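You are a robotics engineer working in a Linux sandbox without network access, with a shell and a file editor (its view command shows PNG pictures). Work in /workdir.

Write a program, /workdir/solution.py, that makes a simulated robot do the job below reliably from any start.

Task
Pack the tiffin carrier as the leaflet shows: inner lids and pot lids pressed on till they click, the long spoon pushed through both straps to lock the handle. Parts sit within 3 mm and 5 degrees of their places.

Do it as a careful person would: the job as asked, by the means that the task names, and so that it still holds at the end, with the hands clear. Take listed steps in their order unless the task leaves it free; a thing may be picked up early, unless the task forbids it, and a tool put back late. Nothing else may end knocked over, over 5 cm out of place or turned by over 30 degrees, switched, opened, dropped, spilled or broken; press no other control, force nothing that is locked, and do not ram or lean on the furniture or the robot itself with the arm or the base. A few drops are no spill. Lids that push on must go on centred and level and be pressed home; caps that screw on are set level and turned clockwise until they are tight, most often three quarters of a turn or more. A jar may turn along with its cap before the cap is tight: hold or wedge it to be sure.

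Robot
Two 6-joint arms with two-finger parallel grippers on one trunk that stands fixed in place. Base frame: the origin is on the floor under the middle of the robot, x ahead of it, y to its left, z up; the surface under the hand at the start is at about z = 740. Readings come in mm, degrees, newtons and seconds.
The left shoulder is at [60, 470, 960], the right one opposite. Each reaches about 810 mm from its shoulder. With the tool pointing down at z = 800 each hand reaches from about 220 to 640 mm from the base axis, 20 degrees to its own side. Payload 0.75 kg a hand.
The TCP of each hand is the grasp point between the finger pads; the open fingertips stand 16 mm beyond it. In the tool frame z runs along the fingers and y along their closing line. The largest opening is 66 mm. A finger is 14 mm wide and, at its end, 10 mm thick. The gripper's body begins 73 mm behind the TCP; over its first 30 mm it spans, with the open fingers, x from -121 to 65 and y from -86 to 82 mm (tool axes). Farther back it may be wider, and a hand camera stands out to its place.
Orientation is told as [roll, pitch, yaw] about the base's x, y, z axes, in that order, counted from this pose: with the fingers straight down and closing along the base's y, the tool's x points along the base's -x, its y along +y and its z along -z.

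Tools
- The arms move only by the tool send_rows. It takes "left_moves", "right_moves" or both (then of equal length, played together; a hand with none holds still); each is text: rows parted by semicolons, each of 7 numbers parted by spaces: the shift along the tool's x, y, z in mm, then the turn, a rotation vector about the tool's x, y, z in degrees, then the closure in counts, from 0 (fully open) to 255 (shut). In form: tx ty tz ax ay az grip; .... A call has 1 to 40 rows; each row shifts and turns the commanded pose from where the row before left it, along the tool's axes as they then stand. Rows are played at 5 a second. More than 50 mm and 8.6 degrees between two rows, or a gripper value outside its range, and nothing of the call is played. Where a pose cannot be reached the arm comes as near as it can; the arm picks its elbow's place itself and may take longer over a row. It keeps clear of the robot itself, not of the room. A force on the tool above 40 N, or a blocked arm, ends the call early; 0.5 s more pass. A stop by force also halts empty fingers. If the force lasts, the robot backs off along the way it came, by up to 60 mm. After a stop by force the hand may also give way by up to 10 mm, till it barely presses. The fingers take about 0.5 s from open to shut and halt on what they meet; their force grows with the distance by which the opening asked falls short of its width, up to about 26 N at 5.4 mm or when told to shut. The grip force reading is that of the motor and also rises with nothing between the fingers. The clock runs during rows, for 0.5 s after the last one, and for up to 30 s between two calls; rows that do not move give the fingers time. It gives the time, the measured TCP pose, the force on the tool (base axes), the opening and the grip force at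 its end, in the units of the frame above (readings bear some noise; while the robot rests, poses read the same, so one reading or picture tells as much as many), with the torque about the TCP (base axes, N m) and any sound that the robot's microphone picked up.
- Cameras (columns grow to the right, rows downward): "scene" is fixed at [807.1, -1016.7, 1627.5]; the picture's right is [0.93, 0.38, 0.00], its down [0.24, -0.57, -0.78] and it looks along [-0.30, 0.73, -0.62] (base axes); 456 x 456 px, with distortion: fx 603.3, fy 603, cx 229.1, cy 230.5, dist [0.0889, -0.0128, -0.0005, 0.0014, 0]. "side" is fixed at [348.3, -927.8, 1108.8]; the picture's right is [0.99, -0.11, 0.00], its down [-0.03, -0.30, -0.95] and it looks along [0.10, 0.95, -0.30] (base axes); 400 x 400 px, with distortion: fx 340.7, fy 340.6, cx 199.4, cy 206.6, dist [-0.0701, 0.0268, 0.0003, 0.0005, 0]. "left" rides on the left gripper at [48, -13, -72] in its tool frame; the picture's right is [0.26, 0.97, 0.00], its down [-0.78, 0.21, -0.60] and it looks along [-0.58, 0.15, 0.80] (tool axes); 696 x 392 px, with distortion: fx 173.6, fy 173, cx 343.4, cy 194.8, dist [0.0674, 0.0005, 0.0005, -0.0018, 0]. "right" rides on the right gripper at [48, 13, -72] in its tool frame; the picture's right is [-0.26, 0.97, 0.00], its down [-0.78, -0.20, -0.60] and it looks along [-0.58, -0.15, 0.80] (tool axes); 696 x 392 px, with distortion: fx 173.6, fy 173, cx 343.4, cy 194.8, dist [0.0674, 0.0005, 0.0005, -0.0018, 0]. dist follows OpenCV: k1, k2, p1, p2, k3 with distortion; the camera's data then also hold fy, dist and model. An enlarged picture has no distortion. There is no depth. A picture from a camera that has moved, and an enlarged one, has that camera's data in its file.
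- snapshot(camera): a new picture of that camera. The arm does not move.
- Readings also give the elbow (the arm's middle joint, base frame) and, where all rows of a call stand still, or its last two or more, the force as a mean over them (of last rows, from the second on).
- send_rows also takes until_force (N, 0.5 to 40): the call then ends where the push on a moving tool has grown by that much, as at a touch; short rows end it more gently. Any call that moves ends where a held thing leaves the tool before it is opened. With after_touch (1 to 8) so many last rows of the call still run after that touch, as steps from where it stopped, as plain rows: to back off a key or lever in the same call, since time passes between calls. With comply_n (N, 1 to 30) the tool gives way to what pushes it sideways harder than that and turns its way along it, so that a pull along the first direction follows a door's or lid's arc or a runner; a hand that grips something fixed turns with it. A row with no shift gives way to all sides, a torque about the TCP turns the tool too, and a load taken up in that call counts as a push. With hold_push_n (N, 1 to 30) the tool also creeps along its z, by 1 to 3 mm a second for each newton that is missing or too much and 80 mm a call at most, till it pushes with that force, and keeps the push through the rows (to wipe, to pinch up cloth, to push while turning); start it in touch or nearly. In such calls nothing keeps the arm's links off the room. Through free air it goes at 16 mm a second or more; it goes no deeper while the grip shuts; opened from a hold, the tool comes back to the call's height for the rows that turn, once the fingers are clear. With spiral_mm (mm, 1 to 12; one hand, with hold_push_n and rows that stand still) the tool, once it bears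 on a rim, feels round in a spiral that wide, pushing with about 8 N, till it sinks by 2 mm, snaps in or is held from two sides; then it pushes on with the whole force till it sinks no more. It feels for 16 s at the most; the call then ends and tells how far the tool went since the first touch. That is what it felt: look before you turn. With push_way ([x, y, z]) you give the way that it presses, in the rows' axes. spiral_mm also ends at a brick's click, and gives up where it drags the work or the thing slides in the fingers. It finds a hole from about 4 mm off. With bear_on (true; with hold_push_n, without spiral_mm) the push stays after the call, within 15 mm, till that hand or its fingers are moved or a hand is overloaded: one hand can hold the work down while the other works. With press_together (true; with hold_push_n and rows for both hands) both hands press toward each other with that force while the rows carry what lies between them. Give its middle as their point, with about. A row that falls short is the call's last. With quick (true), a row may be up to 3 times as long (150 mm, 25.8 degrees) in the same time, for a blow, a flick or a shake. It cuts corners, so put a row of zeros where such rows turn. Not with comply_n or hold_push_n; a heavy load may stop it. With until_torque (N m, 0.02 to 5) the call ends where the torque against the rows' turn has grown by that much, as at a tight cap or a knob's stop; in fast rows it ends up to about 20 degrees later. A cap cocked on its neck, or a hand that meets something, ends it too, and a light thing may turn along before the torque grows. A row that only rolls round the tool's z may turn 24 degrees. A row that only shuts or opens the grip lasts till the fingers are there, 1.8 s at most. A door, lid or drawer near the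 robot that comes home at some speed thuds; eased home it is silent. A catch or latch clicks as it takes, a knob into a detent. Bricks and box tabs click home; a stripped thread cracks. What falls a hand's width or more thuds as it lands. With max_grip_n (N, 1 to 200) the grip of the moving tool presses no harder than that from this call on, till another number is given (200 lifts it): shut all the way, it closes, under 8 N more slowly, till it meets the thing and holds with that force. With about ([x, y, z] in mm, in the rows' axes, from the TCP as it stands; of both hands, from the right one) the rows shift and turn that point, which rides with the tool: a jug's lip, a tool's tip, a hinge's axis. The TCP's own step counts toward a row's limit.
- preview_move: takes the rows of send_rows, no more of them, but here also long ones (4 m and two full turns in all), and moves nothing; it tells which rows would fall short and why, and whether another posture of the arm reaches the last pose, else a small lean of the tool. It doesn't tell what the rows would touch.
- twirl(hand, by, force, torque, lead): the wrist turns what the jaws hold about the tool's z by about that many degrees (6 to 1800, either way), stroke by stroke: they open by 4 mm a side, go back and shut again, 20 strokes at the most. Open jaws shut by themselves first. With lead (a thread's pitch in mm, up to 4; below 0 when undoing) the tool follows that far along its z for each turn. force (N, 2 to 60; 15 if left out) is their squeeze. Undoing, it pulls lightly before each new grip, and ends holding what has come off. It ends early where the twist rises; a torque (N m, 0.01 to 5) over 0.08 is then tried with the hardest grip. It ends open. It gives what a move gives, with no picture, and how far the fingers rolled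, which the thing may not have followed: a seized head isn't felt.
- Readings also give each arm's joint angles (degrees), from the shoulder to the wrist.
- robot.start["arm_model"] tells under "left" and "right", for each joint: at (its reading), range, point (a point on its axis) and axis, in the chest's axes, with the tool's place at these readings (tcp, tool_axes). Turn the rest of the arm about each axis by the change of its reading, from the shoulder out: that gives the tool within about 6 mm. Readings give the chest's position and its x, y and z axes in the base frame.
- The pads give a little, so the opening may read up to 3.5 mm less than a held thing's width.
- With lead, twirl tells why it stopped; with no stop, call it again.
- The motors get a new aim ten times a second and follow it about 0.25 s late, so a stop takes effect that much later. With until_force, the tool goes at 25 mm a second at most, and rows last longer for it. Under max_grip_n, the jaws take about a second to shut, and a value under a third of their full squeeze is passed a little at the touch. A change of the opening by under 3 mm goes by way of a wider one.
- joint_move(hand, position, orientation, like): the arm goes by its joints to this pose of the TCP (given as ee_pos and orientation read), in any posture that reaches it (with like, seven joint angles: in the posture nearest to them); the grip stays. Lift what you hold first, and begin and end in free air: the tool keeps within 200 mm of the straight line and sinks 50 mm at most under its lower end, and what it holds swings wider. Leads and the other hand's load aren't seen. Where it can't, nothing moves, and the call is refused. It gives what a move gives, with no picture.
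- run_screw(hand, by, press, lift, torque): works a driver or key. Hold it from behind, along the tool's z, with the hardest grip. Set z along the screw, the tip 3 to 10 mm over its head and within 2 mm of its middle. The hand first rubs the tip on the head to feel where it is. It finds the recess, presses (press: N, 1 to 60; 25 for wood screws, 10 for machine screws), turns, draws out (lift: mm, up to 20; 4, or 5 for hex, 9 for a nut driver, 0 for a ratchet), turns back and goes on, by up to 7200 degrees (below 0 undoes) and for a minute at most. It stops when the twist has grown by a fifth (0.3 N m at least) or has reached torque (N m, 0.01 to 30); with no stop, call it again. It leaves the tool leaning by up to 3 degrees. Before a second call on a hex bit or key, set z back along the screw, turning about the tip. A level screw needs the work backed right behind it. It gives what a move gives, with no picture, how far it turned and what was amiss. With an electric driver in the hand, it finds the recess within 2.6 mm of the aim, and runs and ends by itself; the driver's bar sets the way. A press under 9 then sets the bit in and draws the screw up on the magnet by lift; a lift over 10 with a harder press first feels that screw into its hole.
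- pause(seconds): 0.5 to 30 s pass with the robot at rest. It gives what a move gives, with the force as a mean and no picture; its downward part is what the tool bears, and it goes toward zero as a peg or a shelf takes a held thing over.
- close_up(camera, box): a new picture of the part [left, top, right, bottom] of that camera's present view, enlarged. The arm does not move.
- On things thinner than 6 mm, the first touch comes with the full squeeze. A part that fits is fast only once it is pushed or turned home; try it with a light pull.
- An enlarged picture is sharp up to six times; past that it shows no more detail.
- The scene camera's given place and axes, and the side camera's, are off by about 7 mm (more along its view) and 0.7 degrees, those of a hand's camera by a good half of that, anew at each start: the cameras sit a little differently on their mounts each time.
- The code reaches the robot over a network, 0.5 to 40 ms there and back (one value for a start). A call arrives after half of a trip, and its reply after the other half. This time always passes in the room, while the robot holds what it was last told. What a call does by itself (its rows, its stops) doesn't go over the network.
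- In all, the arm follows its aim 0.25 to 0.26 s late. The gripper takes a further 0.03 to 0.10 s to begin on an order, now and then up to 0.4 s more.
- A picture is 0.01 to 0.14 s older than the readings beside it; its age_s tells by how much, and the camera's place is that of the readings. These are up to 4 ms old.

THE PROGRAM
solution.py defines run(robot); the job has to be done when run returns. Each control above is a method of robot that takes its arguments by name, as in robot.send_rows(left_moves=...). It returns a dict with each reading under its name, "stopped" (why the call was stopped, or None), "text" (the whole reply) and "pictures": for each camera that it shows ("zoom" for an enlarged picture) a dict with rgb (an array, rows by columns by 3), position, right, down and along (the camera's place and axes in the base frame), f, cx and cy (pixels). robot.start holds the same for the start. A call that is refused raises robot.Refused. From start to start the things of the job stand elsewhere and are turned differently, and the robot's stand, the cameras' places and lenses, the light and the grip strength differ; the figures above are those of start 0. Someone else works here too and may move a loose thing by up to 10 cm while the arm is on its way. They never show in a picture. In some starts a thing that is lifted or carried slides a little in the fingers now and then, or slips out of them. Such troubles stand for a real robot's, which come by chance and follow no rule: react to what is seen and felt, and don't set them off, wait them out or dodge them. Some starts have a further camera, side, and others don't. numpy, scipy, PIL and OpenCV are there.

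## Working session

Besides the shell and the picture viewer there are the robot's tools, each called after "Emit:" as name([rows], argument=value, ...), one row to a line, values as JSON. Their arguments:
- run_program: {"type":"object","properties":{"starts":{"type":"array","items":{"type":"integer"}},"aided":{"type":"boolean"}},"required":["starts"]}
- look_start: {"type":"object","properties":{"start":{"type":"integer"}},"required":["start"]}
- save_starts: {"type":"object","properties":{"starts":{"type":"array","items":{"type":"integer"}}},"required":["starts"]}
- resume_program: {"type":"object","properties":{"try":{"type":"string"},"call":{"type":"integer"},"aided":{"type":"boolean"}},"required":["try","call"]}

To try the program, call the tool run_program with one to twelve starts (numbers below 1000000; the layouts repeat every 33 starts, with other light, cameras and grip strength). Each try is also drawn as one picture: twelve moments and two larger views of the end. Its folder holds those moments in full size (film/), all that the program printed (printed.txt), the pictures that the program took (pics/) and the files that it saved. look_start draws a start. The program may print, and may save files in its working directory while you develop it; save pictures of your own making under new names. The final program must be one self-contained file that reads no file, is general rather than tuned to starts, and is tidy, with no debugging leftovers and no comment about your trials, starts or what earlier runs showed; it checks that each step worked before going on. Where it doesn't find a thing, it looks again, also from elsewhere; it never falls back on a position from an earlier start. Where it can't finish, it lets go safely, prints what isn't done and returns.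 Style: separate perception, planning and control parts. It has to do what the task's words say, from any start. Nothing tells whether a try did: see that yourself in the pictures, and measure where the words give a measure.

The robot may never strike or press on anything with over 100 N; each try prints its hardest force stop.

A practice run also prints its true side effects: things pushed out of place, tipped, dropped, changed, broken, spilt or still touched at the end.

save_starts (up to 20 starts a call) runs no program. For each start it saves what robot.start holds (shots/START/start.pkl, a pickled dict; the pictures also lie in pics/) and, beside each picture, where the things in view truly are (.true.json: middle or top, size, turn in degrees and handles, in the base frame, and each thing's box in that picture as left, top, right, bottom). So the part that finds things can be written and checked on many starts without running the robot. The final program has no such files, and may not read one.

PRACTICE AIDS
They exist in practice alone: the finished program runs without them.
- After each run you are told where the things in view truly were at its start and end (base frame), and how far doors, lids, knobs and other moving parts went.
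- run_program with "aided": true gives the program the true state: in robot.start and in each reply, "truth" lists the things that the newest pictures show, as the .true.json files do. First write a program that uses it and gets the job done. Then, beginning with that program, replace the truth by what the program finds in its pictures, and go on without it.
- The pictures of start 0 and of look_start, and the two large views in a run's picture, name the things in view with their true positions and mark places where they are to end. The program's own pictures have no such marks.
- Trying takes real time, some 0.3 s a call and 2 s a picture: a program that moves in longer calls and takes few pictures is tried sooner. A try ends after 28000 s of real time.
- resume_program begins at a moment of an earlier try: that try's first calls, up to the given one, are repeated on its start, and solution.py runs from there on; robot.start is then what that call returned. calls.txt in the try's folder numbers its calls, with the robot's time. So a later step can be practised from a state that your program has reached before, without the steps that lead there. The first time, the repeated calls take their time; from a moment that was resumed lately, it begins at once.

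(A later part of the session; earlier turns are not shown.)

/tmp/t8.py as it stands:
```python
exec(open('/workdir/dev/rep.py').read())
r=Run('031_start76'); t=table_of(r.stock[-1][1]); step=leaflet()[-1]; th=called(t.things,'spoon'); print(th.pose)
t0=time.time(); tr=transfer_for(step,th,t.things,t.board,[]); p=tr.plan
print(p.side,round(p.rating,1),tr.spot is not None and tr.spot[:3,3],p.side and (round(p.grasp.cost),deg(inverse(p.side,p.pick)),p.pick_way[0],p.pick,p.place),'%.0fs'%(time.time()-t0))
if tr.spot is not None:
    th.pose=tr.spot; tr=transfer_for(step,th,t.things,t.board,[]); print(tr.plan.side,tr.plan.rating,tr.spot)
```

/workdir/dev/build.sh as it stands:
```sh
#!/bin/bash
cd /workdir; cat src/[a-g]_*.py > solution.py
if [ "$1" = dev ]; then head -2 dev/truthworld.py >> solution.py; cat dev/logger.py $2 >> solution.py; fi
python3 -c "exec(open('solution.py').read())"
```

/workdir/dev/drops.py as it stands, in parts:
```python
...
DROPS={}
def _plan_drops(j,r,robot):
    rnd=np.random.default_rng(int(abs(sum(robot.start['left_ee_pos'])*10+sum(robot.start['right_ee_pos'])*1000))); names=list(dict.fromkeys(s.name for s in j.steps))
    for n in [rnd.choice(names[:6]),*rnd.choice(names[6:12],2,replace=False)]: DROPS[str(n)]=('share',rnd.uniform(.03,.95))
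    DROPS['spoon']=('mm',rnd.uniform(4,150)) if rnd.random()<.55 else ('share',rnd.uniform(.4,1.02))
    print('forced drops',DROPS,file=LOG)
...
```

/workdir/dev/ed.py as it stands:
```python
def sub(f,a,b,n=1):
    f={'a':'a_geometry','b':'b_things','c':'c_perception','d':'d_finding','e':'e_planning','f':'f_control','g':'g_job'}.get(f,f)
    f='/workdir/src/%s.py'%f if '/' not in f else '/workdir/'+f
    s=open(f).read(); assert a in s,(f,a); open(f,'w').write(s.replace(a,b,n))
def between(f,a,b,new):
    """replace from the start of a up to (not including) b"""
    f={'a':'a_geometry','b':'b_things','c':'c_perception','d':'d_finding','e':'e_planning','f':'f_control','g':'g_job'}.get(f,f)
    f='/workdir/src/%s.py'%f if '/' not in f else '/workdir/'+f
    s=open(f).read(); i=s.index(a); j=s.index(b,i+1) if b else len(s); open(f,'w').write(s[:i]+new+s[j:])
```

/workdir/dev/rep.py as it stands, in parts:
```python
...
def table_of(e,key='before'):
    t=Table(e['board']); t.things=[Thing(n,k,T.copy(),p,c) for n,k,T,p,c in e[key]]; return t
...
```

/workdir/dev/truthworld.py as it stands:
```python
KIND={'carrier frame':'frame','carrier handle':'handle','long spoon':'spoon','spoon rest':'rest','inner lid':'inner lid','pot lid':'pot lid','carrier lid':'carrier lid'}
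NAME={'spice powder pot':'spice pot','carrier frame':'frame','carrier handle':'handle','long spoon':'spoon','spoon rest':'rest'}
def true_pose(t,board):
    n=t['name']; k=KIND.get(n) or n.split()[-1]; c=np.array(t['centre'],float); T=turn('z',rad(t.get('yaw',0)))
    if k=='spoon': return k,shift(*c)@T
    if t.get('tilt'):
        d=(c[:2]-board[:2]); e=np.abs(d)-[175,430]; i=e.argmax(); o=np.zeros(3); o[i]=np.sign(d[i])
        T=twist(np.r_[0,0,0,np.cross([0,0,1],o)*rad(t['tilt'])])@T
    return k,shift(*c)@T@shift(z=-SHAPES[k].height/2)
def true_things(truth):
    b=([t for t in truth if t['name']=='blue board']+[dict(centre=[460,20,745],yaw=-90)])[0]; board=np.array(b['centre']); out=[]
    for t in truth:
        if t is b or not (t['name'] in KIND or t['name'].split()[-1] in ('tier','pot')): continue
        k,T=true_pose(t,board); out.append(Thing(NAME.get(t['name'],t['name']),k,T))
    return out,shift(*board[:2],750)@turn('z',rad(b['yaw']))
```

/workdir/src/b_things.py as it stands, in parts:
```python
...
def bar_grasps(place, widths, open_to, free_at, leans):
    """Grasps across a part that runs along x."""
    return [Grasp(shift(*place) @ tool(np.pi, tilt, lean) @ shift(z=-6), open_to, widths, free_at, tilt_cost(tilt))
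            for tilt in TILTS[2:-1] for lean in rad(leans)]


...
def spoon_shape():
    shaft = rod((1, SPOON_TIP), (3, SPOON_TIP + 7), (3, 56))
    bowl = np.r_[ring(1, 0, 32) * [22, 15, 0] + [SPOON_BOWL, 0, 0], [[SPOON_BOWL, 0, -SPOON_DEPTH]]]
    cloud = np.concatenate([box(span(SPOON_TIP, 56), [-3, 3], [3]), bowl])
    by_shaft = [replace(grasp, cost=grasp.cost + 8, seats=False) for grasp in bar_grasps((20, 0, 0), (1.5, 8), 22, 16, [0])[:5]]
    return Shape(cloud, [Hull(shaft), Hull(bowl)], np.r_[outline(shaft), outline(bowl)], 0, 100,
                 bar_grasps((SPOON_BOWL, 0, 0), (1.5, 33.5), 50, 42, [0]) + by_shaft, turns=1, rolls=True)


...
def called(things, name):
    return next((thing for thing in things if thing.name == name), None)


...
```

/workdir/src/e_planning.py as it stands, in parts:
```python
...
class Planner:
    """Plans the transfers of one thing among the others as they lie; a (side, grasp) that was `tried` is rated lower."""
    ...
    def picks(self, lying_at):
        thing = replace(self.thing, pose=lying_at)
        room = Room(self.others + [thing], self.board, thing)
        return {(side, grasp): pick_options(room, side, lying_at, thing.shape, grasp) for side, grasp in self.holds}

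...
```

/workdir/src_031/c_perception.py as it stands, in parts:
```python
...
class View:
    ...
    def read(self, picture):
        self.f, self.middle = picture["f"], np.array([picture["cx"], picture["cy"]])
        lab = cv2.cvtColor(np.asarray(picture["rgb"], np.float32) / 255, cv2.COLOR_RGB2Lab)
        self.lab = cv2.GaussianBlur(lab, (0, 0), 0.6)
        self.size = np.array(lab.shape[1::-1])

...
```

```bash
cd /workdir; cat > /tmp/ed5.py <<'E'
exec(open('/workdir/dev/ed.py').read())
sub('b','''    by_shaft = [replace(grasp, cost=grasp.cost + 8, seats=False) for grasp in bar_grasps((20, 0, 0), (1.5, 8), 22, 16, [0])[:5]]
''','''    by_shaft = [replace(grasp, cost=grasp.cost + 8 + abs(x - 20) / 10, seats=False) for x in (40, 20, -5)
                for grasp in bar_grasps((x, 0, 5), (1.5, 8), 20, 16, [0])[:5:2]]
''')
E
python3 /tmp/ed5.py; cat >> /tmp/t8.py <<'E'
t=table_of(r.stock[-1][1]); th=called(t.things,'spoon'); P=Planner(t.things,t.board,th)
for (s,g),o in P.picks(th.pose).items(): print(s,round(g.cost,1),g.seats,o.ratings)
E
OMP_NUM_THREADS=1 python3 /tmp/t8.py
```

```text
[[ -0.3   0.9  -0.2 343.2]
 [ -0.9  -0.3  -0.2  20.1]
 [ -0.2   0.1   1.  762.7]
 [  0.    0.    0.    1. ]]
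right 8.6 [ 443.3 -232.5  756. ] (10, array([61.5, 47.7, 72.1, -5.1, 47.2, -9. ]), array([-13.3, -13.5,  77.7]), array([[ -0.3,  -0.9,   0.2, 342.7],
       [ -0.9,   0.3,   0.2,  23. ],
       [ -0.2,  -0.1,  -1. , 774.4],
       [  0. ,   0. ,   0. ,   1. ]]), array([[  -0.3,   -1. ,    0. ,  444.7],
       [  -1. ,    0.3,    0. , -227.7],
       [   0. ,    0. ,   -1. ,  767. ],
       [   0. ,    0. ,    0. ,    1. ]])) 2s
right 22.10774178785291 None
left 0.0 True [-105.1 -108.6 -108.6 -108.6]
left 0.0 True [-105.4 -108.6 -108.6 -108.6]
left 0.2 True [-105.5 -108.6 -108.6 -108.6]
left 0.4 True [-105.5 -108.6 -108.6 -108.6]
left 0.7 True [-105.4 -108.6 -108.6 -108.6]
left 2.4 True [-104.9 -108.6 -108.6 -108.6]
left 7.8 True [-104.2 -108.6 -108.6 -108.6]
left 10.0 False [ -22.9 -108.6 -108.6 -108.6]
left 10.2 False [ -99.  -108.6 -108.6 -108.6]
left 10.7 False [ -99.  -108.6 -108.6 -108.6]
left 8.0 False [ -13.4 -108.6 -108.6 -108.6]
left 8.2 False [ -99.  -108.6 -108.6 -108.6]
left 8.7 False [ -99.  -108.6 -108.6 -108.6]
left 10.5 False [   4.5 -108.6 -108.6 -108.6]
left 10.7 False [  -1.8 -108.6 -108.6 -108.6]
left 11.2 False [ -99.  -108.6 -108.6 -108.6]
right 0.0 True [-105.1 -108.6 -108.6 -108.6]
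right 0.0 True [-105.4 -108.6 -108.6 -108.6]
right 0.2 True [-105.5 -108.6 -108.6 -108.6]
right 0.4 True [-105.5 -108.6 -108.6 -108.6]
right 0.7 True [-105.4 -108.6 -108.6 -108.6]
right 2.4 True [-104.9 -108.6 -108.6 -108.6]
right 7.8 True [-104.2 -108.6 -108.6 -108.6]
right 10.0 False [ -17.8 -108.6 -108.6 -108.6]
right 10.2 False [ -99.  -108.6 -108.6 -108.6]
right 10.7 False [ -99.  -108.6 -108.6 -108.6]
right 8.0 False [  -9.4 -108.6 -108.6 -108.6]
right 8.2 False [  -8.2 -108.6 -108.6 -108.6]
right 8.7 False [ -99.  -108.6 -108.6 -108.6]
right 10.5 False [   7.4 -108.6 -108.6 -108.6]
right 10.7 False [   5.4 -108.6 -108.6 -108.6]
right 11.2 False [ -99.  -108.6 -108.6 -108.6]
```

```bash
cd /workdir; python3 - <<'E'
s=open('dev/drops.py').read()
s=s.replace("    for n in [rnd.choice(names[:6]),*rnd.choice(names[6:12],2,replace=False)]: DROPS[str(n)]=('share',rnd.uniform(.03,.95))\n","")
s=s.replace("    DROPS['spoon']=('mm',rnd.uniform(4,150)) if rnd.random()<.55 else ('share',rnd.uniform(.4,1.02))","    if rnd.random()<.7: DROPS['spoon']=('mm',rnd.uniform(4,130)) if rnd.random()<.6 else ('share',rnd.uniform(.6,1.02))")
open('dev/drops_spoon.py','w').write(s)
E
dev/build.sh dev dev/drops_spoon.py; rm -rf runs/028_*/pics; df -h /workdir | tail -1
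```

```text
/dev/vda        252G  4.5G   77G   6% /
```

Emit:
run_program(starts=[68,141,133,97,5,9,103,110,113,120,125,130], aided=true)

```text
start 68: the program ran to its end; ended at 1246 s after 998 calls; force stops 0; side effects: none; picture: runs/033_start68/film.png
truly, at the start (base frame, mm): carrier frame middle [460.0, -27.0, 875.0], turned -90.0 degrees; rice tier middle [594.0, -188.0, 777.0], turned -90.0 degrees; dal tier middle [596.0, 132.0, 777.0], turned -90.0 degrees; rasam tier middle [620.0, 280.0, 777.0], turned 78.0 degrees; empty tier middle [463.0, -162.0, 777.0], turned -89.0 degrees; spice powder pot middle [623.0, -296.0, 762.0], turned 79.0 degrees; cashew pot middle [603.0, -436.0, 762.0], turned -148.0 degrees; carrier lid middle [615.0, -28.0, 764.0], turned -90.0 degrees; carrier handle middle [337.0, -209.0, 777.0], turned 105.0 degrees; long spoon middle [357.0, -19.0, 768.0], turned -90.0 degrees; inner lid middle [446.0, 133.0, 758.0], turned -90.0 degrees; inner lid middle [446.0, 283.0, 758.0], turned -90.0 degrees; pot lid middle [434.0, -436.0, 760.0], turned -127.0 degrees; pot lid middle [485.0, -289.0, 760.0], turned 8.0 degrees; orange t-shirt middle [439.0, 562.0, 778.0]; blue board middle [505.0, -28.0, 745.0], turned -90.0 degrees
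truly, at the end (base frame, mm): carrier frame middle [460.0, -27.0, 875.0], turned -90.0 degrees; rice tier middle [460.0, -27.0, 781.0], turned -30.0 degrees; dal tier middle [459.0, -27.0, 830.0], turned -101.0 degrees; rasam tier middle [459.0, -26.0, 879.0], turned 30.0 degrees; empty tier middle [459.0, -25.0, 928.0], turned -87.0 degrees; spice powder pot middle [459.0, 0.0, 918.0], turned 44.0 degrees; cashew pot middle [460.0, -53.0, 918.0], turned -111.0 degrees; carrier lid middle [459.0, -26.0, 964.0], turned -141.0 degrees; carrier handle middle [461.0, -27.0, 1005.0], turned 90.0 degrees; long spoon middle [460.0, -46.0, 983.0], turned -90.0 degrees; inner lid middle [459.0, -27.0, 843.0], turned -101.0 degrees; inner lid middle [459.0, -26.0, 892.0], turned -138.0 degrees; pot lid middle [459.0, 0.0, 937.0], turned -129.0 degrees; pot lid middle [460.0, -53.0, 937.0], turned 17.0 degrees; orange t-shirt middle [439.0, 562.0, 778.0]
spoon: dropped on purpose
The carrier is packed.

start 141: the program ran to its end; ended at 1729 s after 1255 calls; force stops 0; side effects: none; picture: runs/033_start141/film.png
truly, at the start (base frame, mm): carrier frame middle [465.0, 70.0, 875.0], turned -90.0 degrees; rice tier middle [600.0, -90.0, 777.0], turned -90.0 degrees; dal tier middle [600.0, 230.0, 777.0], turned -90.0 degrees; rasam tier middle [631.0, 371.0, 777.0], turned -84.0 degrees; empty tier middle [461.0, -75.0, 777.0], turned 175.0 degrees; spice powder pot middle [563.0, -228.0, 762.0], turned -123.0 degrees; cashew pot middle [496.0, -359.0, 762.0], turned -50.0 degrees; carrier lid middle [620.0, 70.0, 764.0], turned -90.0 degrees; carrier handle middle [385.0, -230.0, 777.0], turned -90.0 degrees; long spoon middle [362.0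, 78.0, 768.0], turned -90.0 degrees; inner lid middle [450.0, 230.0, 758.0], turned -90.0 degrees; inner lid middle [431.0, 373.0, 758.0], turned -167.0 degrees; pot lid middle [582.0, -370.0, 757.0], turned -156.0 degrees; pot lid middle [475.0, -205.0, 760.0], turned -90.0 degrees; orange t-shirt middle [439.0, 662.0, 778.0]; blue plastic basin middle [545.0, 657.0, 765.0], turned -90.0 degrees
truly, at the end (base frame, mm): carrier frame middle [469.0, 71.0, 875.0], turned -86.0 degrees; rice tier middle [469.0, 71.0, 781.0], turned -138.0 degrees; dal tier middle [469.0, 71.0, 830.0], turned -101.0 degrees; rasam tier middle [469.0, 72.0, 879.0], turned -120.0 degrees; empty tier middle [469.0, 72.0, 928.0], turned 178.0 degrees; spice powder pot middle [467.0, 97.0, 918.0], turned -92.0 degrees; cashew pot middle [471.0, 45.0, 918.0], turned 1.0 degrees; carrier lid middle [469.0, 72.0, 964.0], turned -37.0 degrees; carrier handle middle [469.0, 71.0, 1005.0], turned 94.0 degrees; long spoon middle [470.0, 47.0, 983.0], turned -86.0 degrees; inner lid middle [469.0, 71.0, 843.0], turned -139.0 degrees; inner lid middle [469.0, 72.0, 892.0], turned 167.0 degrees; pot lid middle [467.0, 97.0, 937.0], turned -11.0 degrees; pot lid middle [471.0, 45.0, 937.0], turned -106.0 degrees
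rice tier: stopped in row 12 (right hand): the held thing left the tool; the commanded pose is now the measured one
dal tier: stopped in row 12 (left hand): the held thing left the tool; the commanded pose is now the measured one
spoon: the spoon doesn't go through the strap
spoon: dropped on purpose
The carrier is packed.

start 133: the program ran to its end; ended at 1932 s after 1182 calls; force stops 0; side effects: none; picture: runs/033_start133/film.png
truly, at the start (base frame, mm): carrier frame middle [465.0, 120.0, 875.0], turned -90.0 degrees; rice tier middle [600.0, -40.0, 777.0], turned -90.0 degrees; dal tier middle [707.0, 269.0, 774.0], turned 146.0 degrees; rasam tier middle [616.0, 428.0, 777.0], turned 4.0 degrees; empty tier middle [450.0, -40.0, 777.0], turned -90.0 degrees; spice powder pot middle [660.0, -156.0, 762.0], turned -57.0 degrees; cashew pot middle [580.0, -249.0, 762.0], turned -155.0 degrees; carrier lid middle [598.0, 110.0, 764.0], turned -91.0 degrees; carrier handle middle [385.0, -180.0, 777.0], turned -90.0 degrees; long spoon middle [362.0, 128.0, 768.0], turned -90.0 degrees; inner lid middle [450.0, 280.0, 758.0], turned -90.0 degrees; inner lid middle [384.0, 482.0, 758.0], turned 104.0 degrees; pot lid middle [496.0, -295.0, 760.0], turned -144.0 degrees; pot lid middle [475.0, -155.0, 760.0], turned -90.0 degrees; orange t-shirt middle [439.0, 712.0, 778.0]; spoon rest middle [362.0, 145.0, 760.0], turned -90.0 degrees
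truly, at the end (base frame, mm): carrier frame middle [465.0, 122.0, 875.0], turned -91.0 degrees; rice tier middle [465.0, 122.0, 781.0], turned -127.0 degrees; dal tier middle [465.0, 122.0, 830.0], turned -174.0 degrees; rasam tier middle [465.0, 123.0, 879.0], turned -36.0 degrees; empty tier middle [465.0, 123.0, 928.0], turned -79.0 degrees; spice powder pot middle [465.0, 150.0, 918.0], turned -30.0 degrees; cashew pot middle [464.0, 97.0, 918.0], turned -140.0 degrees; carrier lid middle [464.0, 123.0, 964.0], turned -10.0 degrees; carrier handle middle [464.0, 123.0, 1005.0], turned -91.0 degrees; long spoon middle [519.0, 43.0, 753.0], turned -122.0 degrees; inner lid middle [465.0, 122.0, 843.0], turned -99.0 degrees; inner lid middle [465.0, 123.0, 892.0], turned 53.0 degrees; pot lid middle [465.0, 150.0, 937.0], turned -45.0 degrees; pot lid middle [464.0, 97.0, 937.0], turned -68.0 degrees; spoon rest middle [362.0, 145.0, 760.0], turned -90.0 degrees
spoon: dropped on purpose
spoon: the spoon was not found
spoon: the spoon was not found
aborted

start 97: the program ran to its end; ended at 1397 s after 1139 calls; force stops 0; side effects: none; picture: runs/033_start97/film.png
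truly, at the start (base frame, mm): carrier frame middle [415.0, -30.0, 875.0], turned -90.0 degrees; rice tier middle [550.0, -190.0, 777.0], turned -90.0 degrees; dal tier middle [670.0, 129.0, 773.0], turned -89.0 degrees; rasam tier middle [592.0, 330.0, 777.0], turned -153.0 degrees; empty tier middle [400.0, -190.0, 777.0], turned -90.0 degrees; spice powder pot middle [515.0, -305.0, 762.0], turned -90.0 degrees; cashew pot middle [510.0, -414.0, 762.0], turned 129.0 degrees; carrier lid middle [570.0, -30.0, 764.0], turned -90.0 degrees; carrier handle middle [335.0, -330.0, 777.0], turned -90.0 degrees; long spoon middle [312.0, -22.0, 768.0], turned -90.0 degrees; inner lid middle [431.0, 121.0, 758.0], turned 116.0 degrees; inner lid middle [385.0, 308.0, 758.0], turned -135.0 degrees; pot lid middle [601.0, -414.0, 760.0], turned -43.0 degrees; pot lid middle [425.0, -305.0, 760.0], turned -90.0 degrees; spoon rest middle [312.0, -5.0, 760.0], turned -90.0 degrees; blue board middle [460.0, -30.0, 745.0], turned -90.0 degrees
truly, at the end (base frame, mm): carrier frame middle [423.0, -27.0, 875.0], turned -82.0 degrees; rice tier middle [423.0, -27.0, 781.0], turned -61.0 degrees; dal tier middle [423.0, -27.0, 830.0], turned -92.0 degrees; rasam tier middle [422.0, -26.0, 879.0], turned 156.0 degrees; empty tier middle [423.0, -27.0, 928.0], turned -72.0 degrees; spice powder pot middle [419.0, -2.0, 918.0], turned -58.0 degrees; cashew pot middle [428.0, -54.0, 918.0], turned -172.0 degrees; carrier lid middle [423.0, -28.0, 964.0], turned -140.0 degrees; carrier handle middle [423.0, -28.0, 1005.0], turned -83.0 degrees; long spoon middle [427.0, -48.0, 983.0], turned -82.0 degrees; inner lid middle [423.0, -27.0, 843.0], turned 132.0 degrees; inner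 lid middle [422.0, -26.0, 892.0], turned 173.0 degrees; pot lid middle [419.0, -2.0, 937.0], turned -4.0 degrees; pot lid middle [428.0, -54.0, 937.0], turned -54.0 degrees; orange t-shirt middle [388.0, 562.0, 778.0]
spoon: the spoon doesn't go through the strap
spoon: dropped on purpose
The carrier is packed.

start 5: the program ran to its end; ended at 1578 s after 1120 calls; force stops 0; side effects: none; picture: runs/033_start5/film.png
truly, at the start (base frame, mm): carrier frame middle [465.0, 70.0, 875.0], turned -90.0 degrees; rice tier middle [600.0, -90.0, 777.0], turned -90.0 degrees; dal tier middle [716.0, 264.0, 773.0], turned 59.0 degrees; rasam tier middle [587.0, 442.0, 777.0], turned -80.0 degrees; empty tier middle [450.0, -90.0, 777.0], turned -90.0 degrees; spice powder pot middle [534.0, -276.0, 762.0], turned -139.0 degrees; cashew pot middle [533.0, -369.0, 759.0], turned 38.0 degrees; carrier lid middle [620.0, 70.0, 764.0], turned -90.0 degrees; carrier handle middle [385.0, -230.0, 777.0], turned -90.0 degrees; long spoon middle [362.0, 78.0, 768.0], turned -90.0 degrees; inner lid middle [450.0, 230.0, 758.0], turned -90.0 degrees; inner lid middle [359.0, 410.0, 758.0], turned 69.0 degrees; pot lid middle [629.0, -346.0, 760.0], turned -163.0 degrees; pot lid middle [475.0, -205.0, 760.0], turned -90.0 degrees; spoon rest middle [362.0, 95.0, 760.0], turned -90.0 degrees; blue board middle [510.0, 70.0, 745.0], turned -90.0 degrees
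truly, at the end (base frame, mm): carrier frame middle [465.0, 71.0, 875.0], turned -90.0 degrees; rice tier middle [465.0, 72.0, 781.0], turned -86.0 degrees; dal tier middle [465.0, 72.0, 830.0], turned 88.0 degrees; rasam tier middle [464.0, 72.0, 879.0], turned -130.0 degrees; empty tier middle [464.0, 73.0, 928.0], turned -79.0 degrees; spice powder pot middle [464.0, 98.0, 918.0], turned -98.0 degrees; cashew pot middle [463.0, 47.0, 918.0], turned 116.0 degrees; carrier lid middle [464.0, 72.0, 964.0], turned -27.0 degrees; carrier handle middle [464.0, 72.0, 1005.0], turned 90.0 degrees; long spoon middle [466.0, 50.0, 983.0], turned -90.0 degrees; inner lid middle [465.0, 72.0, 843.0], turned -102.0 degrees; inner lid middle [464.0, 72.0, 892.0], turned 29.0 degrees; pot lid middle [464.0, 98.0, 937.0], turned -46.0 degrees; pot lid middle [463.0, 47.0, 937.0], turned -77.0 degrees
rice tier: the rice tier is not in the fingers
rice tier: stopped in row 1 (right hand): the held thing left the tool; the commanded pose is now the measured one
cashew pot's lid: the pot lid is not where it was
spoon: dropped on purpose
The carrier is packed.

start 9: the program ran to its end; ended at 1356 s after 1015 calls; force stops 0; side effects: none; picture: runs/033_start9/film.png
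truly, at the start (base frame, mm): carrier frame middle [465.0, 70.0, 875.0], turned -90.0 degrees; rice tier middle [600.0, -90.0, 777.0], turned -90.0 degrees; dal tier middle [600.0, 230.0, 777.0], turned -90.0 degrees; rasam tier middle [631.0, 371.0, 777.0], turned -84.0 degrees; empty tier middle [461.0, -75.0, 777.0], turned 175.0 degrees; spice powder pot middle [563.0, -228.0, 762.0], turned -123.0 degrees; cashew pot middle [496.0, -359.0, 762.0], turned -50.0 degrees; carrier lid middle [620.0, 70.0, 764.0], turned -90.0 degrees; carrier handle middle [385.0, -230.0, 777.0], turned -90.0 degrees; long spoon middle [362.0, 78.0, 768.0], turned -90.0 degrees; inner lid middle [450.0, 230.0, 758.0], turned -90.0 degrees; inner lid middle [431.0, 373.0, 758.0], turned -167.0 degrees; pot lid middle [582.0, -370.0, 757.0], turned -156.0 degrees; pot lid middle [475.0, -205.0, 760.0], turned -90.0 degrees; orange t-shirt middle [439.0, 662.0, 778.0]; blue plastic basin middle [545.0, 657.0, 765.0], turned -90.0 degrees
truly, at the end (base frame, mm): carrier frame middle [466.0, 69.0, 875.0], turned -89.0 degrees; rice tier middle [466.0, 69.0, 781.0], turned -69.0 degrees; dal tier middle [466.0, 70.0, 830.0], turned -110.0 degrees; rasam tier middle [466.0, 70.0, 879.0], turned -123.0 degrees; empty tier middle [466.0, 71.0, 928.0], turned 176.0 degrees; spice powder pot middle [464.0, 96.0, 918.0], turned -82.0 degrees; cashew pot middle [465.0, 44.0, 918.0], turned 10.0 degrees; carrier lid middle [466.0, 70.0, 964.0], turned -25.0 degrees; carrier handle middle [465.0, 69.0, 1005.0], turned 91.0 degrees; long spoon middle [464.0, 47.0, 983.0], turned -89.0 degrees; inner lid middle [466.0, 70.0, 843.0], turned -108.0 degrees; inner lid middle [466.0, 70.0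, 892.0], turned 164.0 degrees; pot lid middle [464.0, 96.0, 937.0], turned -31.0 degrees; pot lid middle [465.0, 44.0, 937.0], turned -86.0 degrees
dal tier: the dal tier is not where it was
The carrier is packed.

start 103: the program ran to its end; ended at 1287 s after 955 calls; force stops 0; side effects: none; picture: runs/033_start103/film.png
truly, at the start (base frame, mm): carrier frame middle [465.0, 120.0, 875.0], turned -90.0 degrees; rice tier middle [600.0, -40.0, 777.0], turned -90.0 degrees; dal tier middle [668.0, 287.0, 777.0], turned -135.0 degrees; rasam tier middle [630.0, 453.0, 777.0], turned -96.0 degrees; empty tier middle [459.0, -20.0, 777.0], turned -96.0 degrees; spice powder pot middle [345.0, -44.0, 762.0], turned 86.0 degrees; cashew pot middle [553.0, -270.0, 762.0], turned -12.0 degrees; carrier lid middle [620.0, 120.0, 764.0], turned -90.0 degrees; carrier handle middle [385.0, -180.0, 777.0], turned -90.0 degrees; long spoon middle [362.0, 128.0, 768.0], turned -90.0 degrees; inner lid middle [450.0, 280.0, 758.0], turned -90.0 degrees; inner lid middle [479.0, 455.0, 758.0], turned -81.0 degrees; pot lid middle [466.0, -302.0, 760.0], turned 10.0 degrees; pot lid middle [475.0, -155.0, 760.0], turned -90.0 degrees; spoon rest middle [362.0, 145.0, 760.0], turned -90.0 degrees; blue board middle [510.0, 120.0, 745.0], turned -90.0 degrees
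truly, at the end (base frame, mm): carrier frame middle [465.0, 121.0, 875.0], turned -90.0 degrees; rice tier middle [465.0, 120.0, 781.0], turned -128.0 degrees; dal tier middle [465.0, 120.0, 830.0], turned -156.0 degrees; rasam tier middle [466.0, 120.0, 879.0], turned -136.0 degrees; empty tier middle [465.0, 120.0, 928.0], turned -97.0 degrees; spice powder pot middle [465.0, 147.0, 918.0], turned 108.0 degrees; cashew pot middle [466.0, 93.0, 918.0], turned 23.0 degrees; carrier lid middle [465.0, 121.0, 964.0], turned -33.0 degrees; carrier handle middle [465.0, 121.0, 1005.0], turned -91.0 degrees; long spoon middle [464.0, 100.0, 983.0], turned -91.0 degrees; inner lid middle [465.0, 120.0, 843.0], turned -100.0 degrees; inner lid middle [466.0, 120.0, 892.0], turned -121.0 degrees; pot lid middle [465.0, 147.0, 937.0], turned 112.0 degrees; pot lid middle [466.0, 93.0, 937.0], turned -69.0 degrees
cashew pot: the cashew pot is not where it was
The carrier is packed.

start 110: the program ran to its end; ended at 1488 s after 1091 calls; force stops 0; side effects: none; picture: runs/033_start110/film.png
truly, at the start (base frame, mm): carrier frame middle [415.0, 70.0, 875.0], turned -90.0 degrees; rice tier middle [586.0, -98.0, 777.0], turned 2.0 degrees; dal tier middle [609.0, 221.0, 777.0], turned 1.0 degrees; rasam tier middle [640.0, 387.0, 776.0], turned 130.0 degrees; empty tier middle [400.0, -90.0, 777.0], turned -90.0 degrees; spice powder pot middle [515.0, -205.0, 762.0], turned -90.0 degrees; cashew pot middle [529.0, -276.0, 762.0], turned -163.0 degrees; carrier lid middle [570.0, 70.0, 764.0], turned -90.0 degrees; carrier handle middle [335.0, -230.0, 777.0], turned -90.0 degrees; long spoon middle [312.0, 78.0, 768.0], turned -90.0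 degrees; inner lid middle [384.0, 274.0, 758.0], turned 59.0 degrees; inner lid middle [331.0, 446.0, 758.0], turned 173.0 degrees; pot lid middle [441.0, -336.0, 760.0], turned -91.0 degrees; pot lid middle [422.0, -216.0, 760.0], turned 15.0 degrees; spoon rest middle [312.0, 95.0, 760.0], turned -90.0 degrees; blue board middle [460.0, 70.0, 745.0], turned -90.0 degrees
truly, at the end (base frame, mm): carrier frame middle [414.0, 70.0, 875.0], turned -90.0 degrees; rice tier middle [415.0, 70.0, 781.0], turned 32.0 degrees; dal tier middle [414.0, 71.0, 830.0], turned -21.0 degrees; rasam tier middle [415.0, 71.0, 879.0], turned 109.0 degrees; empty tier middle [414.0, 71.0, 928.0], turned -84.0 degrees; spice powder pot middle [413.0, 98.0, 918.0], turned -17.0 degrees; cashew pot middle [414.0, 45.0, 918.0], turned -126.0 degrees; carrier lid middle [414.0, 70.0, 964.0], turned -29.0 degrees; carrier handle middle [415.0, 70.0, 1005.0], turned 90.0 degrees; long spoon middle [414.0, 49.0, 983.0], turned -90.0 degrees; inner lid middle [414.0, 71.0, 843.0], turned 19.0 degrees; inner lid middle [415.0, 71.0, 892.0], turned 133.0 degrees; pot lid middle [413.0, 98.0, 937.0], turned 15.0 degrees; pot lid middle [414.0, 45.0, 937.0], turned -104.0 degrees
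spice pot: the spice pot is not where it was
spoon: dropped on purpose
The carrier is packed.

start 113: the program ran to its end; ended at 1342 s after 675 calls; force stops 1, the hardest at 41 N; side effects: none; picture: runs/033_start113/film.png
truly, at the start (base frame, mm): carrier frame middle [411.0, -26.0, 875.0], turned -89.0 degrees; rice tier middle [559.0, -194.0, 777.0], turned 101.0 degrees; dal tier middle [639.0, 150.0, 775.0], turned 88.0 degrees; rasam tier middle [532.0, 320.0, 777.0], turned 148.0 degrees; empty tier middle [399.0, -186.0, 777.0], turned -89.0 degrees; spice powder pot middle [516.0, -299.0, 762.0], turned -89.0 degrees; cashew pot middle [585.0, -432.0, 762.0], turned 134.0 degrees; carrier lid middle [566.0, -23.0, 764.0], turned -89.0 degrees; carrier handle middle [310.0, -273.0, 777.0], turned 91.0 degrees; long spoon middle [309.0, -20.0, 768.0], turned -89.0 degrees; inner lid middle [430.0, 124.0, 758.0], turned 176.0 degrees; inner lid middle [318.0, 289.0, 758.0], turned 68.0 degrees; pot lid middle [493.0, -405.0, 760.0], turned 66.0 degrees; pot lid middle [426.0, -301.0, 760.0], turned -89.0 degrees; spoon rest middle [308.0, -3.0, 760.0], turned -89.0 degrees; blue board middle [456.0, -25.0, 745.0], turned -89.0 degrees
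truly, at the end (base frame, mm): carrier frame middle [411.0, -26.0, 875.0], turned -89.0 degrees; rice tier middle [411.0, -27.0, 781.0], turned 123.0 degrees; dal tier middle [411.0, -26.0, 830.0], turned 78.0 degrees; rasam tier middle [410.0, -26.0, 879.0], turned 80.0 degrees; empty tier middle [399.0, -186.0, 777.0], turned -89.0 degrees; spice powder pot middle [516.0, -299.0, 762.0], turned -89.0 degrees; cashew pot middle [585.0, -432.0, 762.0], turned 134.0 degrees; carrier lid middle [566.0, -23.0, 764.0], turned -89.0 degrees; carrier handle middle [310.0, -273.0, 777.0], turned 91.0 degrees; long spoon middle [309.0, -20.0, 768.0], turned -89.0 degrees; inner lid middle [411.0, -26.0, 843.0], turned 176.0 degrees; inner lid middle [352.0, 149.0, 758.0], turned 53.0 degrees; pot lid middle [493.0, -405.0, 760.0], turned 66.0 degrees; pot lid middle [426.0, -301.0, 760.0], turned -89.0 degrees; orange t-shirt middle [389.0, 562.0, 778.0]
rasam tier's inner lid: the inner lid is not in the fingers
rasam tier's inner lid: a move was refused (row 5 steps farther than a row can; nothing moved)
rasam tier's inner lid: a move was refused (row 22 steps farther than a row can; nothing moved)
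rasam tier's inner lid: a move was refused (row 5 steps farther than a row can; nothing moved)
rasam tier's inner lid: a move was refused (row 21 steps farther than a row can; nothing moved)
rasam tier's inner lid: a move was refused (row 18 steps farther than a row can; nothing moved)
rasam tier's inner lid: a move was refused (row 6 steps farther than a row can; nothing moved)
rasam tier's inner lid: a move was refused (row 22 steps farther than a row can; nothing moved)
rasam tier's inner lid: a move was refused (row 19 steps farther than a row can; nothing moved)
rasam tier's inner lid: a move was refused (row 12 steps farther than a row can; nothing moved)
rasam tier's inner lid: stopped in row 4 (left hand): the force on the tool passed its limit at 41 N (the readings are from after the stop); the commanded pose is now the measured one
Not packed: rasam tier's inner lid, rasam tier, empty tier, cashew pot, spice pot, cashew pot's lid, spice pot's lid, carrier lid, handle, spoon

start 120: the program ran to its end; ended at 2573 s after 1571 calls; force stops 0; side effects: none; picture: runs/033_start120/film.png
truly, at the start (base frame, mm): carrier frame middle [415.0, -30.0, 875.0], turned -90.0 degrees; rice tier middle [550.0, -190.0, 777.0], turned -90.0 degrees; dal tier middle [631.0, 121.0, 777.0], turned 112.0 degrees; rasam tier middle [652.0, 300.0, 775.0], turned 126.0 degrees; empty tier middle [400.0, -190.0, 777.0], turned -90.0 degrees; spice powder pot middle [525.0, -294.0, 762.0], turned -150.0 degrees; cashew pot middle [362.0, -444.0, 762.0], turned 95.0 degrees; carrier lid middle [570.0, -30.0, 764.0], turned -90.0 degrees; carrier handle middle [335.0, -330.0, 777.0], turned -90.0 degrees; long spoon middle [312.0, -22.0, 768.0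], turned -90.0 degrees; inner lid middle [400.0, 130.0, 758.0], turned -90.0 degrees; inner lid middle [423.0, 288.0, 758.0], turned -56.0 degrees; pot lid middle [457.0, -471.0, 756.0], turned 139.0 degrees; pot lid middle [425.0, -305.0, 760.0], turned -90.0 degrees; orange t-shirt middle [389.0, 562.0, 778.0]; blue plastic basin middle [495.0, 557.0, 765.0], turned -90.0 degrees
truly, at the end (base frame, mm): carrier frame middle [408.0, -31.0, 875.0], turned -89.0 degrees; rice tier middle [408.0, -30.0, 781.0], turned -77.0 degrees; dal tier middle [408.0, -29.0, 830.0], turned 93.0 degrees; rasam tier middle [408.0, -29.0, 879.0], turned 97.0 degrees; empty tier middle [409.0, -30.0, 928.0], turned -79.0 degrees; spice powder pot middle [407.0, -3.0, 918.0], turned -137.0 degrees; cashew pot middle [408.0, -58.0, 918.0], turned -172.0 degrees; carrier lid middle [409.0, -31.0, 964.0], turned -143.0 degrees; carrier handle middle [409.0, -31.0, 1005.0], turned -89.0 degrees; long spoon middle [409.0, -136.0, 840.0], turned -89.0 degrees; inner lid middle [408.0, -29.0, 843.0], turned -89.0 degrees; inner lid middle [408.0, -29.0, 892.0], turned -104.0 degrees; pot lid middle [407.0, -3.0, 937.0], turned -79.0 degrees; pot lid middle [408.0, -58.0, 937.0], turned -91.0 degrees; folded teal t-shirt middle [610.0, -360.0, 511.0], turned -89.0 degrees; folded teal t-shirt middle [620.0, -356.0, 490.0], turned -91.0 degrees
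spoon: dropped on purpose
spoon: the spoon is not where it was
spoon: the spoon is not in the fingers
spoon: the spoon is not in the fingers
spoon: the spoon is not where it was
spoon: the spoon is not in the fingers
spoon: the spoon is not where it was
spoon: the spoon is not where it was
aborted

start 125: the program ran to its end; ended at 2101 s after 1438 calls; force stops 0; side effects: tiffin spoon is still touched; picture: runs/033_start125/film.png
truly, at the start (base frame, mm): carrier frame middle [415.0, 20.0, 875.0], turned -90.0 degrees; rice tier middle [579.0, -220.0, 777.0], turned 0.0 degrees; dal tier middle [595.0, 180.0, 777.0], turned -85.0 degrees; rasam tier middle [641.0, 363.0, 776.0], turned -170.0 degrees; empty tier middle [400.0, -140.0, 777.0], turned -90.0 degrees; spice powder pot middle [356.0, -389.0, 762.0], turned 3.0 degrees; cashew pot middle [499.0, -393.0, 762.0], turned -168.0 degrees; carrier lid middle [570.0, 20.0, 764.0], turned -90.0 degrees; carrier handle middle [335.0, -280.0, 777.0], turned -90.0 degrees; long spoon middle [312.0, 28.0, 768.0], turned -90.0 degrees; inner lid middle [319.0, 208.0, 758.0], turned 89.0 degrees; inner lid middle [422.0, 354.0, 758.0], turned -90.0 degrees; pot lid middle [603.0, -340.0, 760.0], turned 44.0 degrees; pot lid middle [451.0, -271.0, 760.0], turned -69.0 degrees; spoon rest middle [312.0, 45.0, 760.0], turned -90.0 degrees; blue board middle [460.0, 20.0, 745.0], turned -90.0 degrees
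truly, at the end (base frame, mm): carrier frame middle [416.0, 21.0, 875.0], turned -90.0 degrees; rice tier middle [417.0, 21.0, 781.0], turned 31.0 degrees; dal tier middle [416.0, 20.0, 830.0], turned -103.0 degrees; rasam tier middle [416.0, 20.0, 879.0], turned 145.0 degrees; empty tier middle [415.0, 20.0, 928.0], turned -80.0 degrees; spice powder pot middle [415.0, 47.0, 918.0], turned 18.0 degrees; cashew pot middle [416.0, -6.0, 918.0], turned -29.0 degrees; carrier lid middle [415.0, 21.0, 964.0], turned -30.0 degrees; carrier handle middle [415.0, 22.0, 1005.0], turned 90.0 degrees; long spoon middle [441.0, -140.0, 755.0], turned -66.0 degrees; inner lid middle [416.0, 20.0, 843.0], turned 56.0 degrees; inner lid middle [416.0, 20.0, 892.0], turned -128.0 degrees; pot lid middle [415.0, 47.0, 937.0], turned 63.0 degrees; pot lid middle [416.0, -6.0, 937.0], turned -68.0 degrees; blue board middle [460.0, 20.0, 745.0], turned -90.0 degrees; spoon rest middle [314.0, 45.0, 760.0], turned -90.0 degrees
rasam tier: stopped in row 11 (left hand): the held thing left the tool; the commanded pose is now the measured one
cashew pot: stopped in row 12 (right hand): the held thing left the tool; the commanded pose is now the measured one
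spoon: dropped on purpose
spoon: stopped in row 3 (right hand): the held thing left the tool; the commanded pose is now the measured one
spoon: the spoon is not in the fingers
spoon: the spoon is not in the fingers
spoon: stopped in row 3 (right hand): the held thing left the tool; the commanded pose is now the measured one
spoon: the spoon is not in the fingers
spoon: the spoon is not in the fingers
aborted

start 130: the program ran to its end; ended at 1359 s after 1037 calls; force stops 0; side effects: none; picture: runs/033_start130/film.png
truly, at the start (base frame, mm): carrier frame middle [415.0, -30.0, 875.0], turned -90.0 degrees; rice tier middle [550.0, -190.0, 777.0], turned -90.0 degrees; dal tier middle [670.0, 129.0, 773.0], turned -89.0 degrees; rasam tier middle [592.0, 330.0, 777.0], turned -153.0 degrees; empty tier middle [400.0, -190.0, 777.0], turned -90.0 degrees; spice powder pot middle [515.0, -305.0, 762.0], turned -90.0 degrees; cashew pot middle [510.0, -414.0, 762.0], turned 129.0 degrees; carrier lid middle [570.0, -30.0, 764.0], turned -90.0 degrees; carrier handle middle [335.0, -330.0, 777.0], turned -90.0 degrees; long spoon middle [312.0, -22.0, 768.0], turned -90.0 degrees; inner lid middle [431.0, 121.0, 758.0], turned 116.0 degrees; inner lid middle [385.0, 308.0, 758.0], turned -135.0 degrees; pot lid middle [601.0, -414.0, 760.0], turned -43.0 degrees; pot lid middle [425.0, -305.0, 760.0], turned -90.0 degrees; spoon rest middle [312.0, -5.0, 760.0], turned -90.0 degrees; blue board middle [460.0, -30.0, 745.0], turned -90.0 degrees
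truly, at the end (base frame, mm): carrier frame middle [415.0, -28.0, 875.0], turned -88.0 degrees; rice tier middle [416.0, -27.0, 781.0], turned -78.0 degrees; dal tier middle [416.0, -27.0, 830.0], turned -91.0 degrees; rasam tier middle [415.0, -27.0, 879.0], turned 149.0 degrees; empty tier middle [415.0, -27.0, 928.0], turned -87.0 degrees; spice powder pot middle [415.0, 0.0, 918.0], turned -85.0 degrees; cashew pot middle [417.0, -54.0, 918.0], turned -179.0 degrees; carrier lid middle [416.0, -27.0, 964.0], turned -151.0 degrees; carrier handle middle [416.0, -27.0, 1005.0], turned 92.0 degrees; long spoon middle [417.0, -50.0, 983.0], turned -88.0 degrees; inner lid middle [416.0, -27.0, 843.0], turned 133.0 degrees; inner lid middle [415.0, -27.0, 892.0], turned 165.0 degrees; pot lid middle [415.0, 0.0, 937.0], turned -19.0 degrees; pot lid middle [417.0, -54.0, 937.0], turned -100.0 degrees; orange t-shirt middle [389.0, 562.0, 778.0]
cashew pot's lid: the pot lid is not where it was
spoon: dropped on purpose
The carrier is packed.
```

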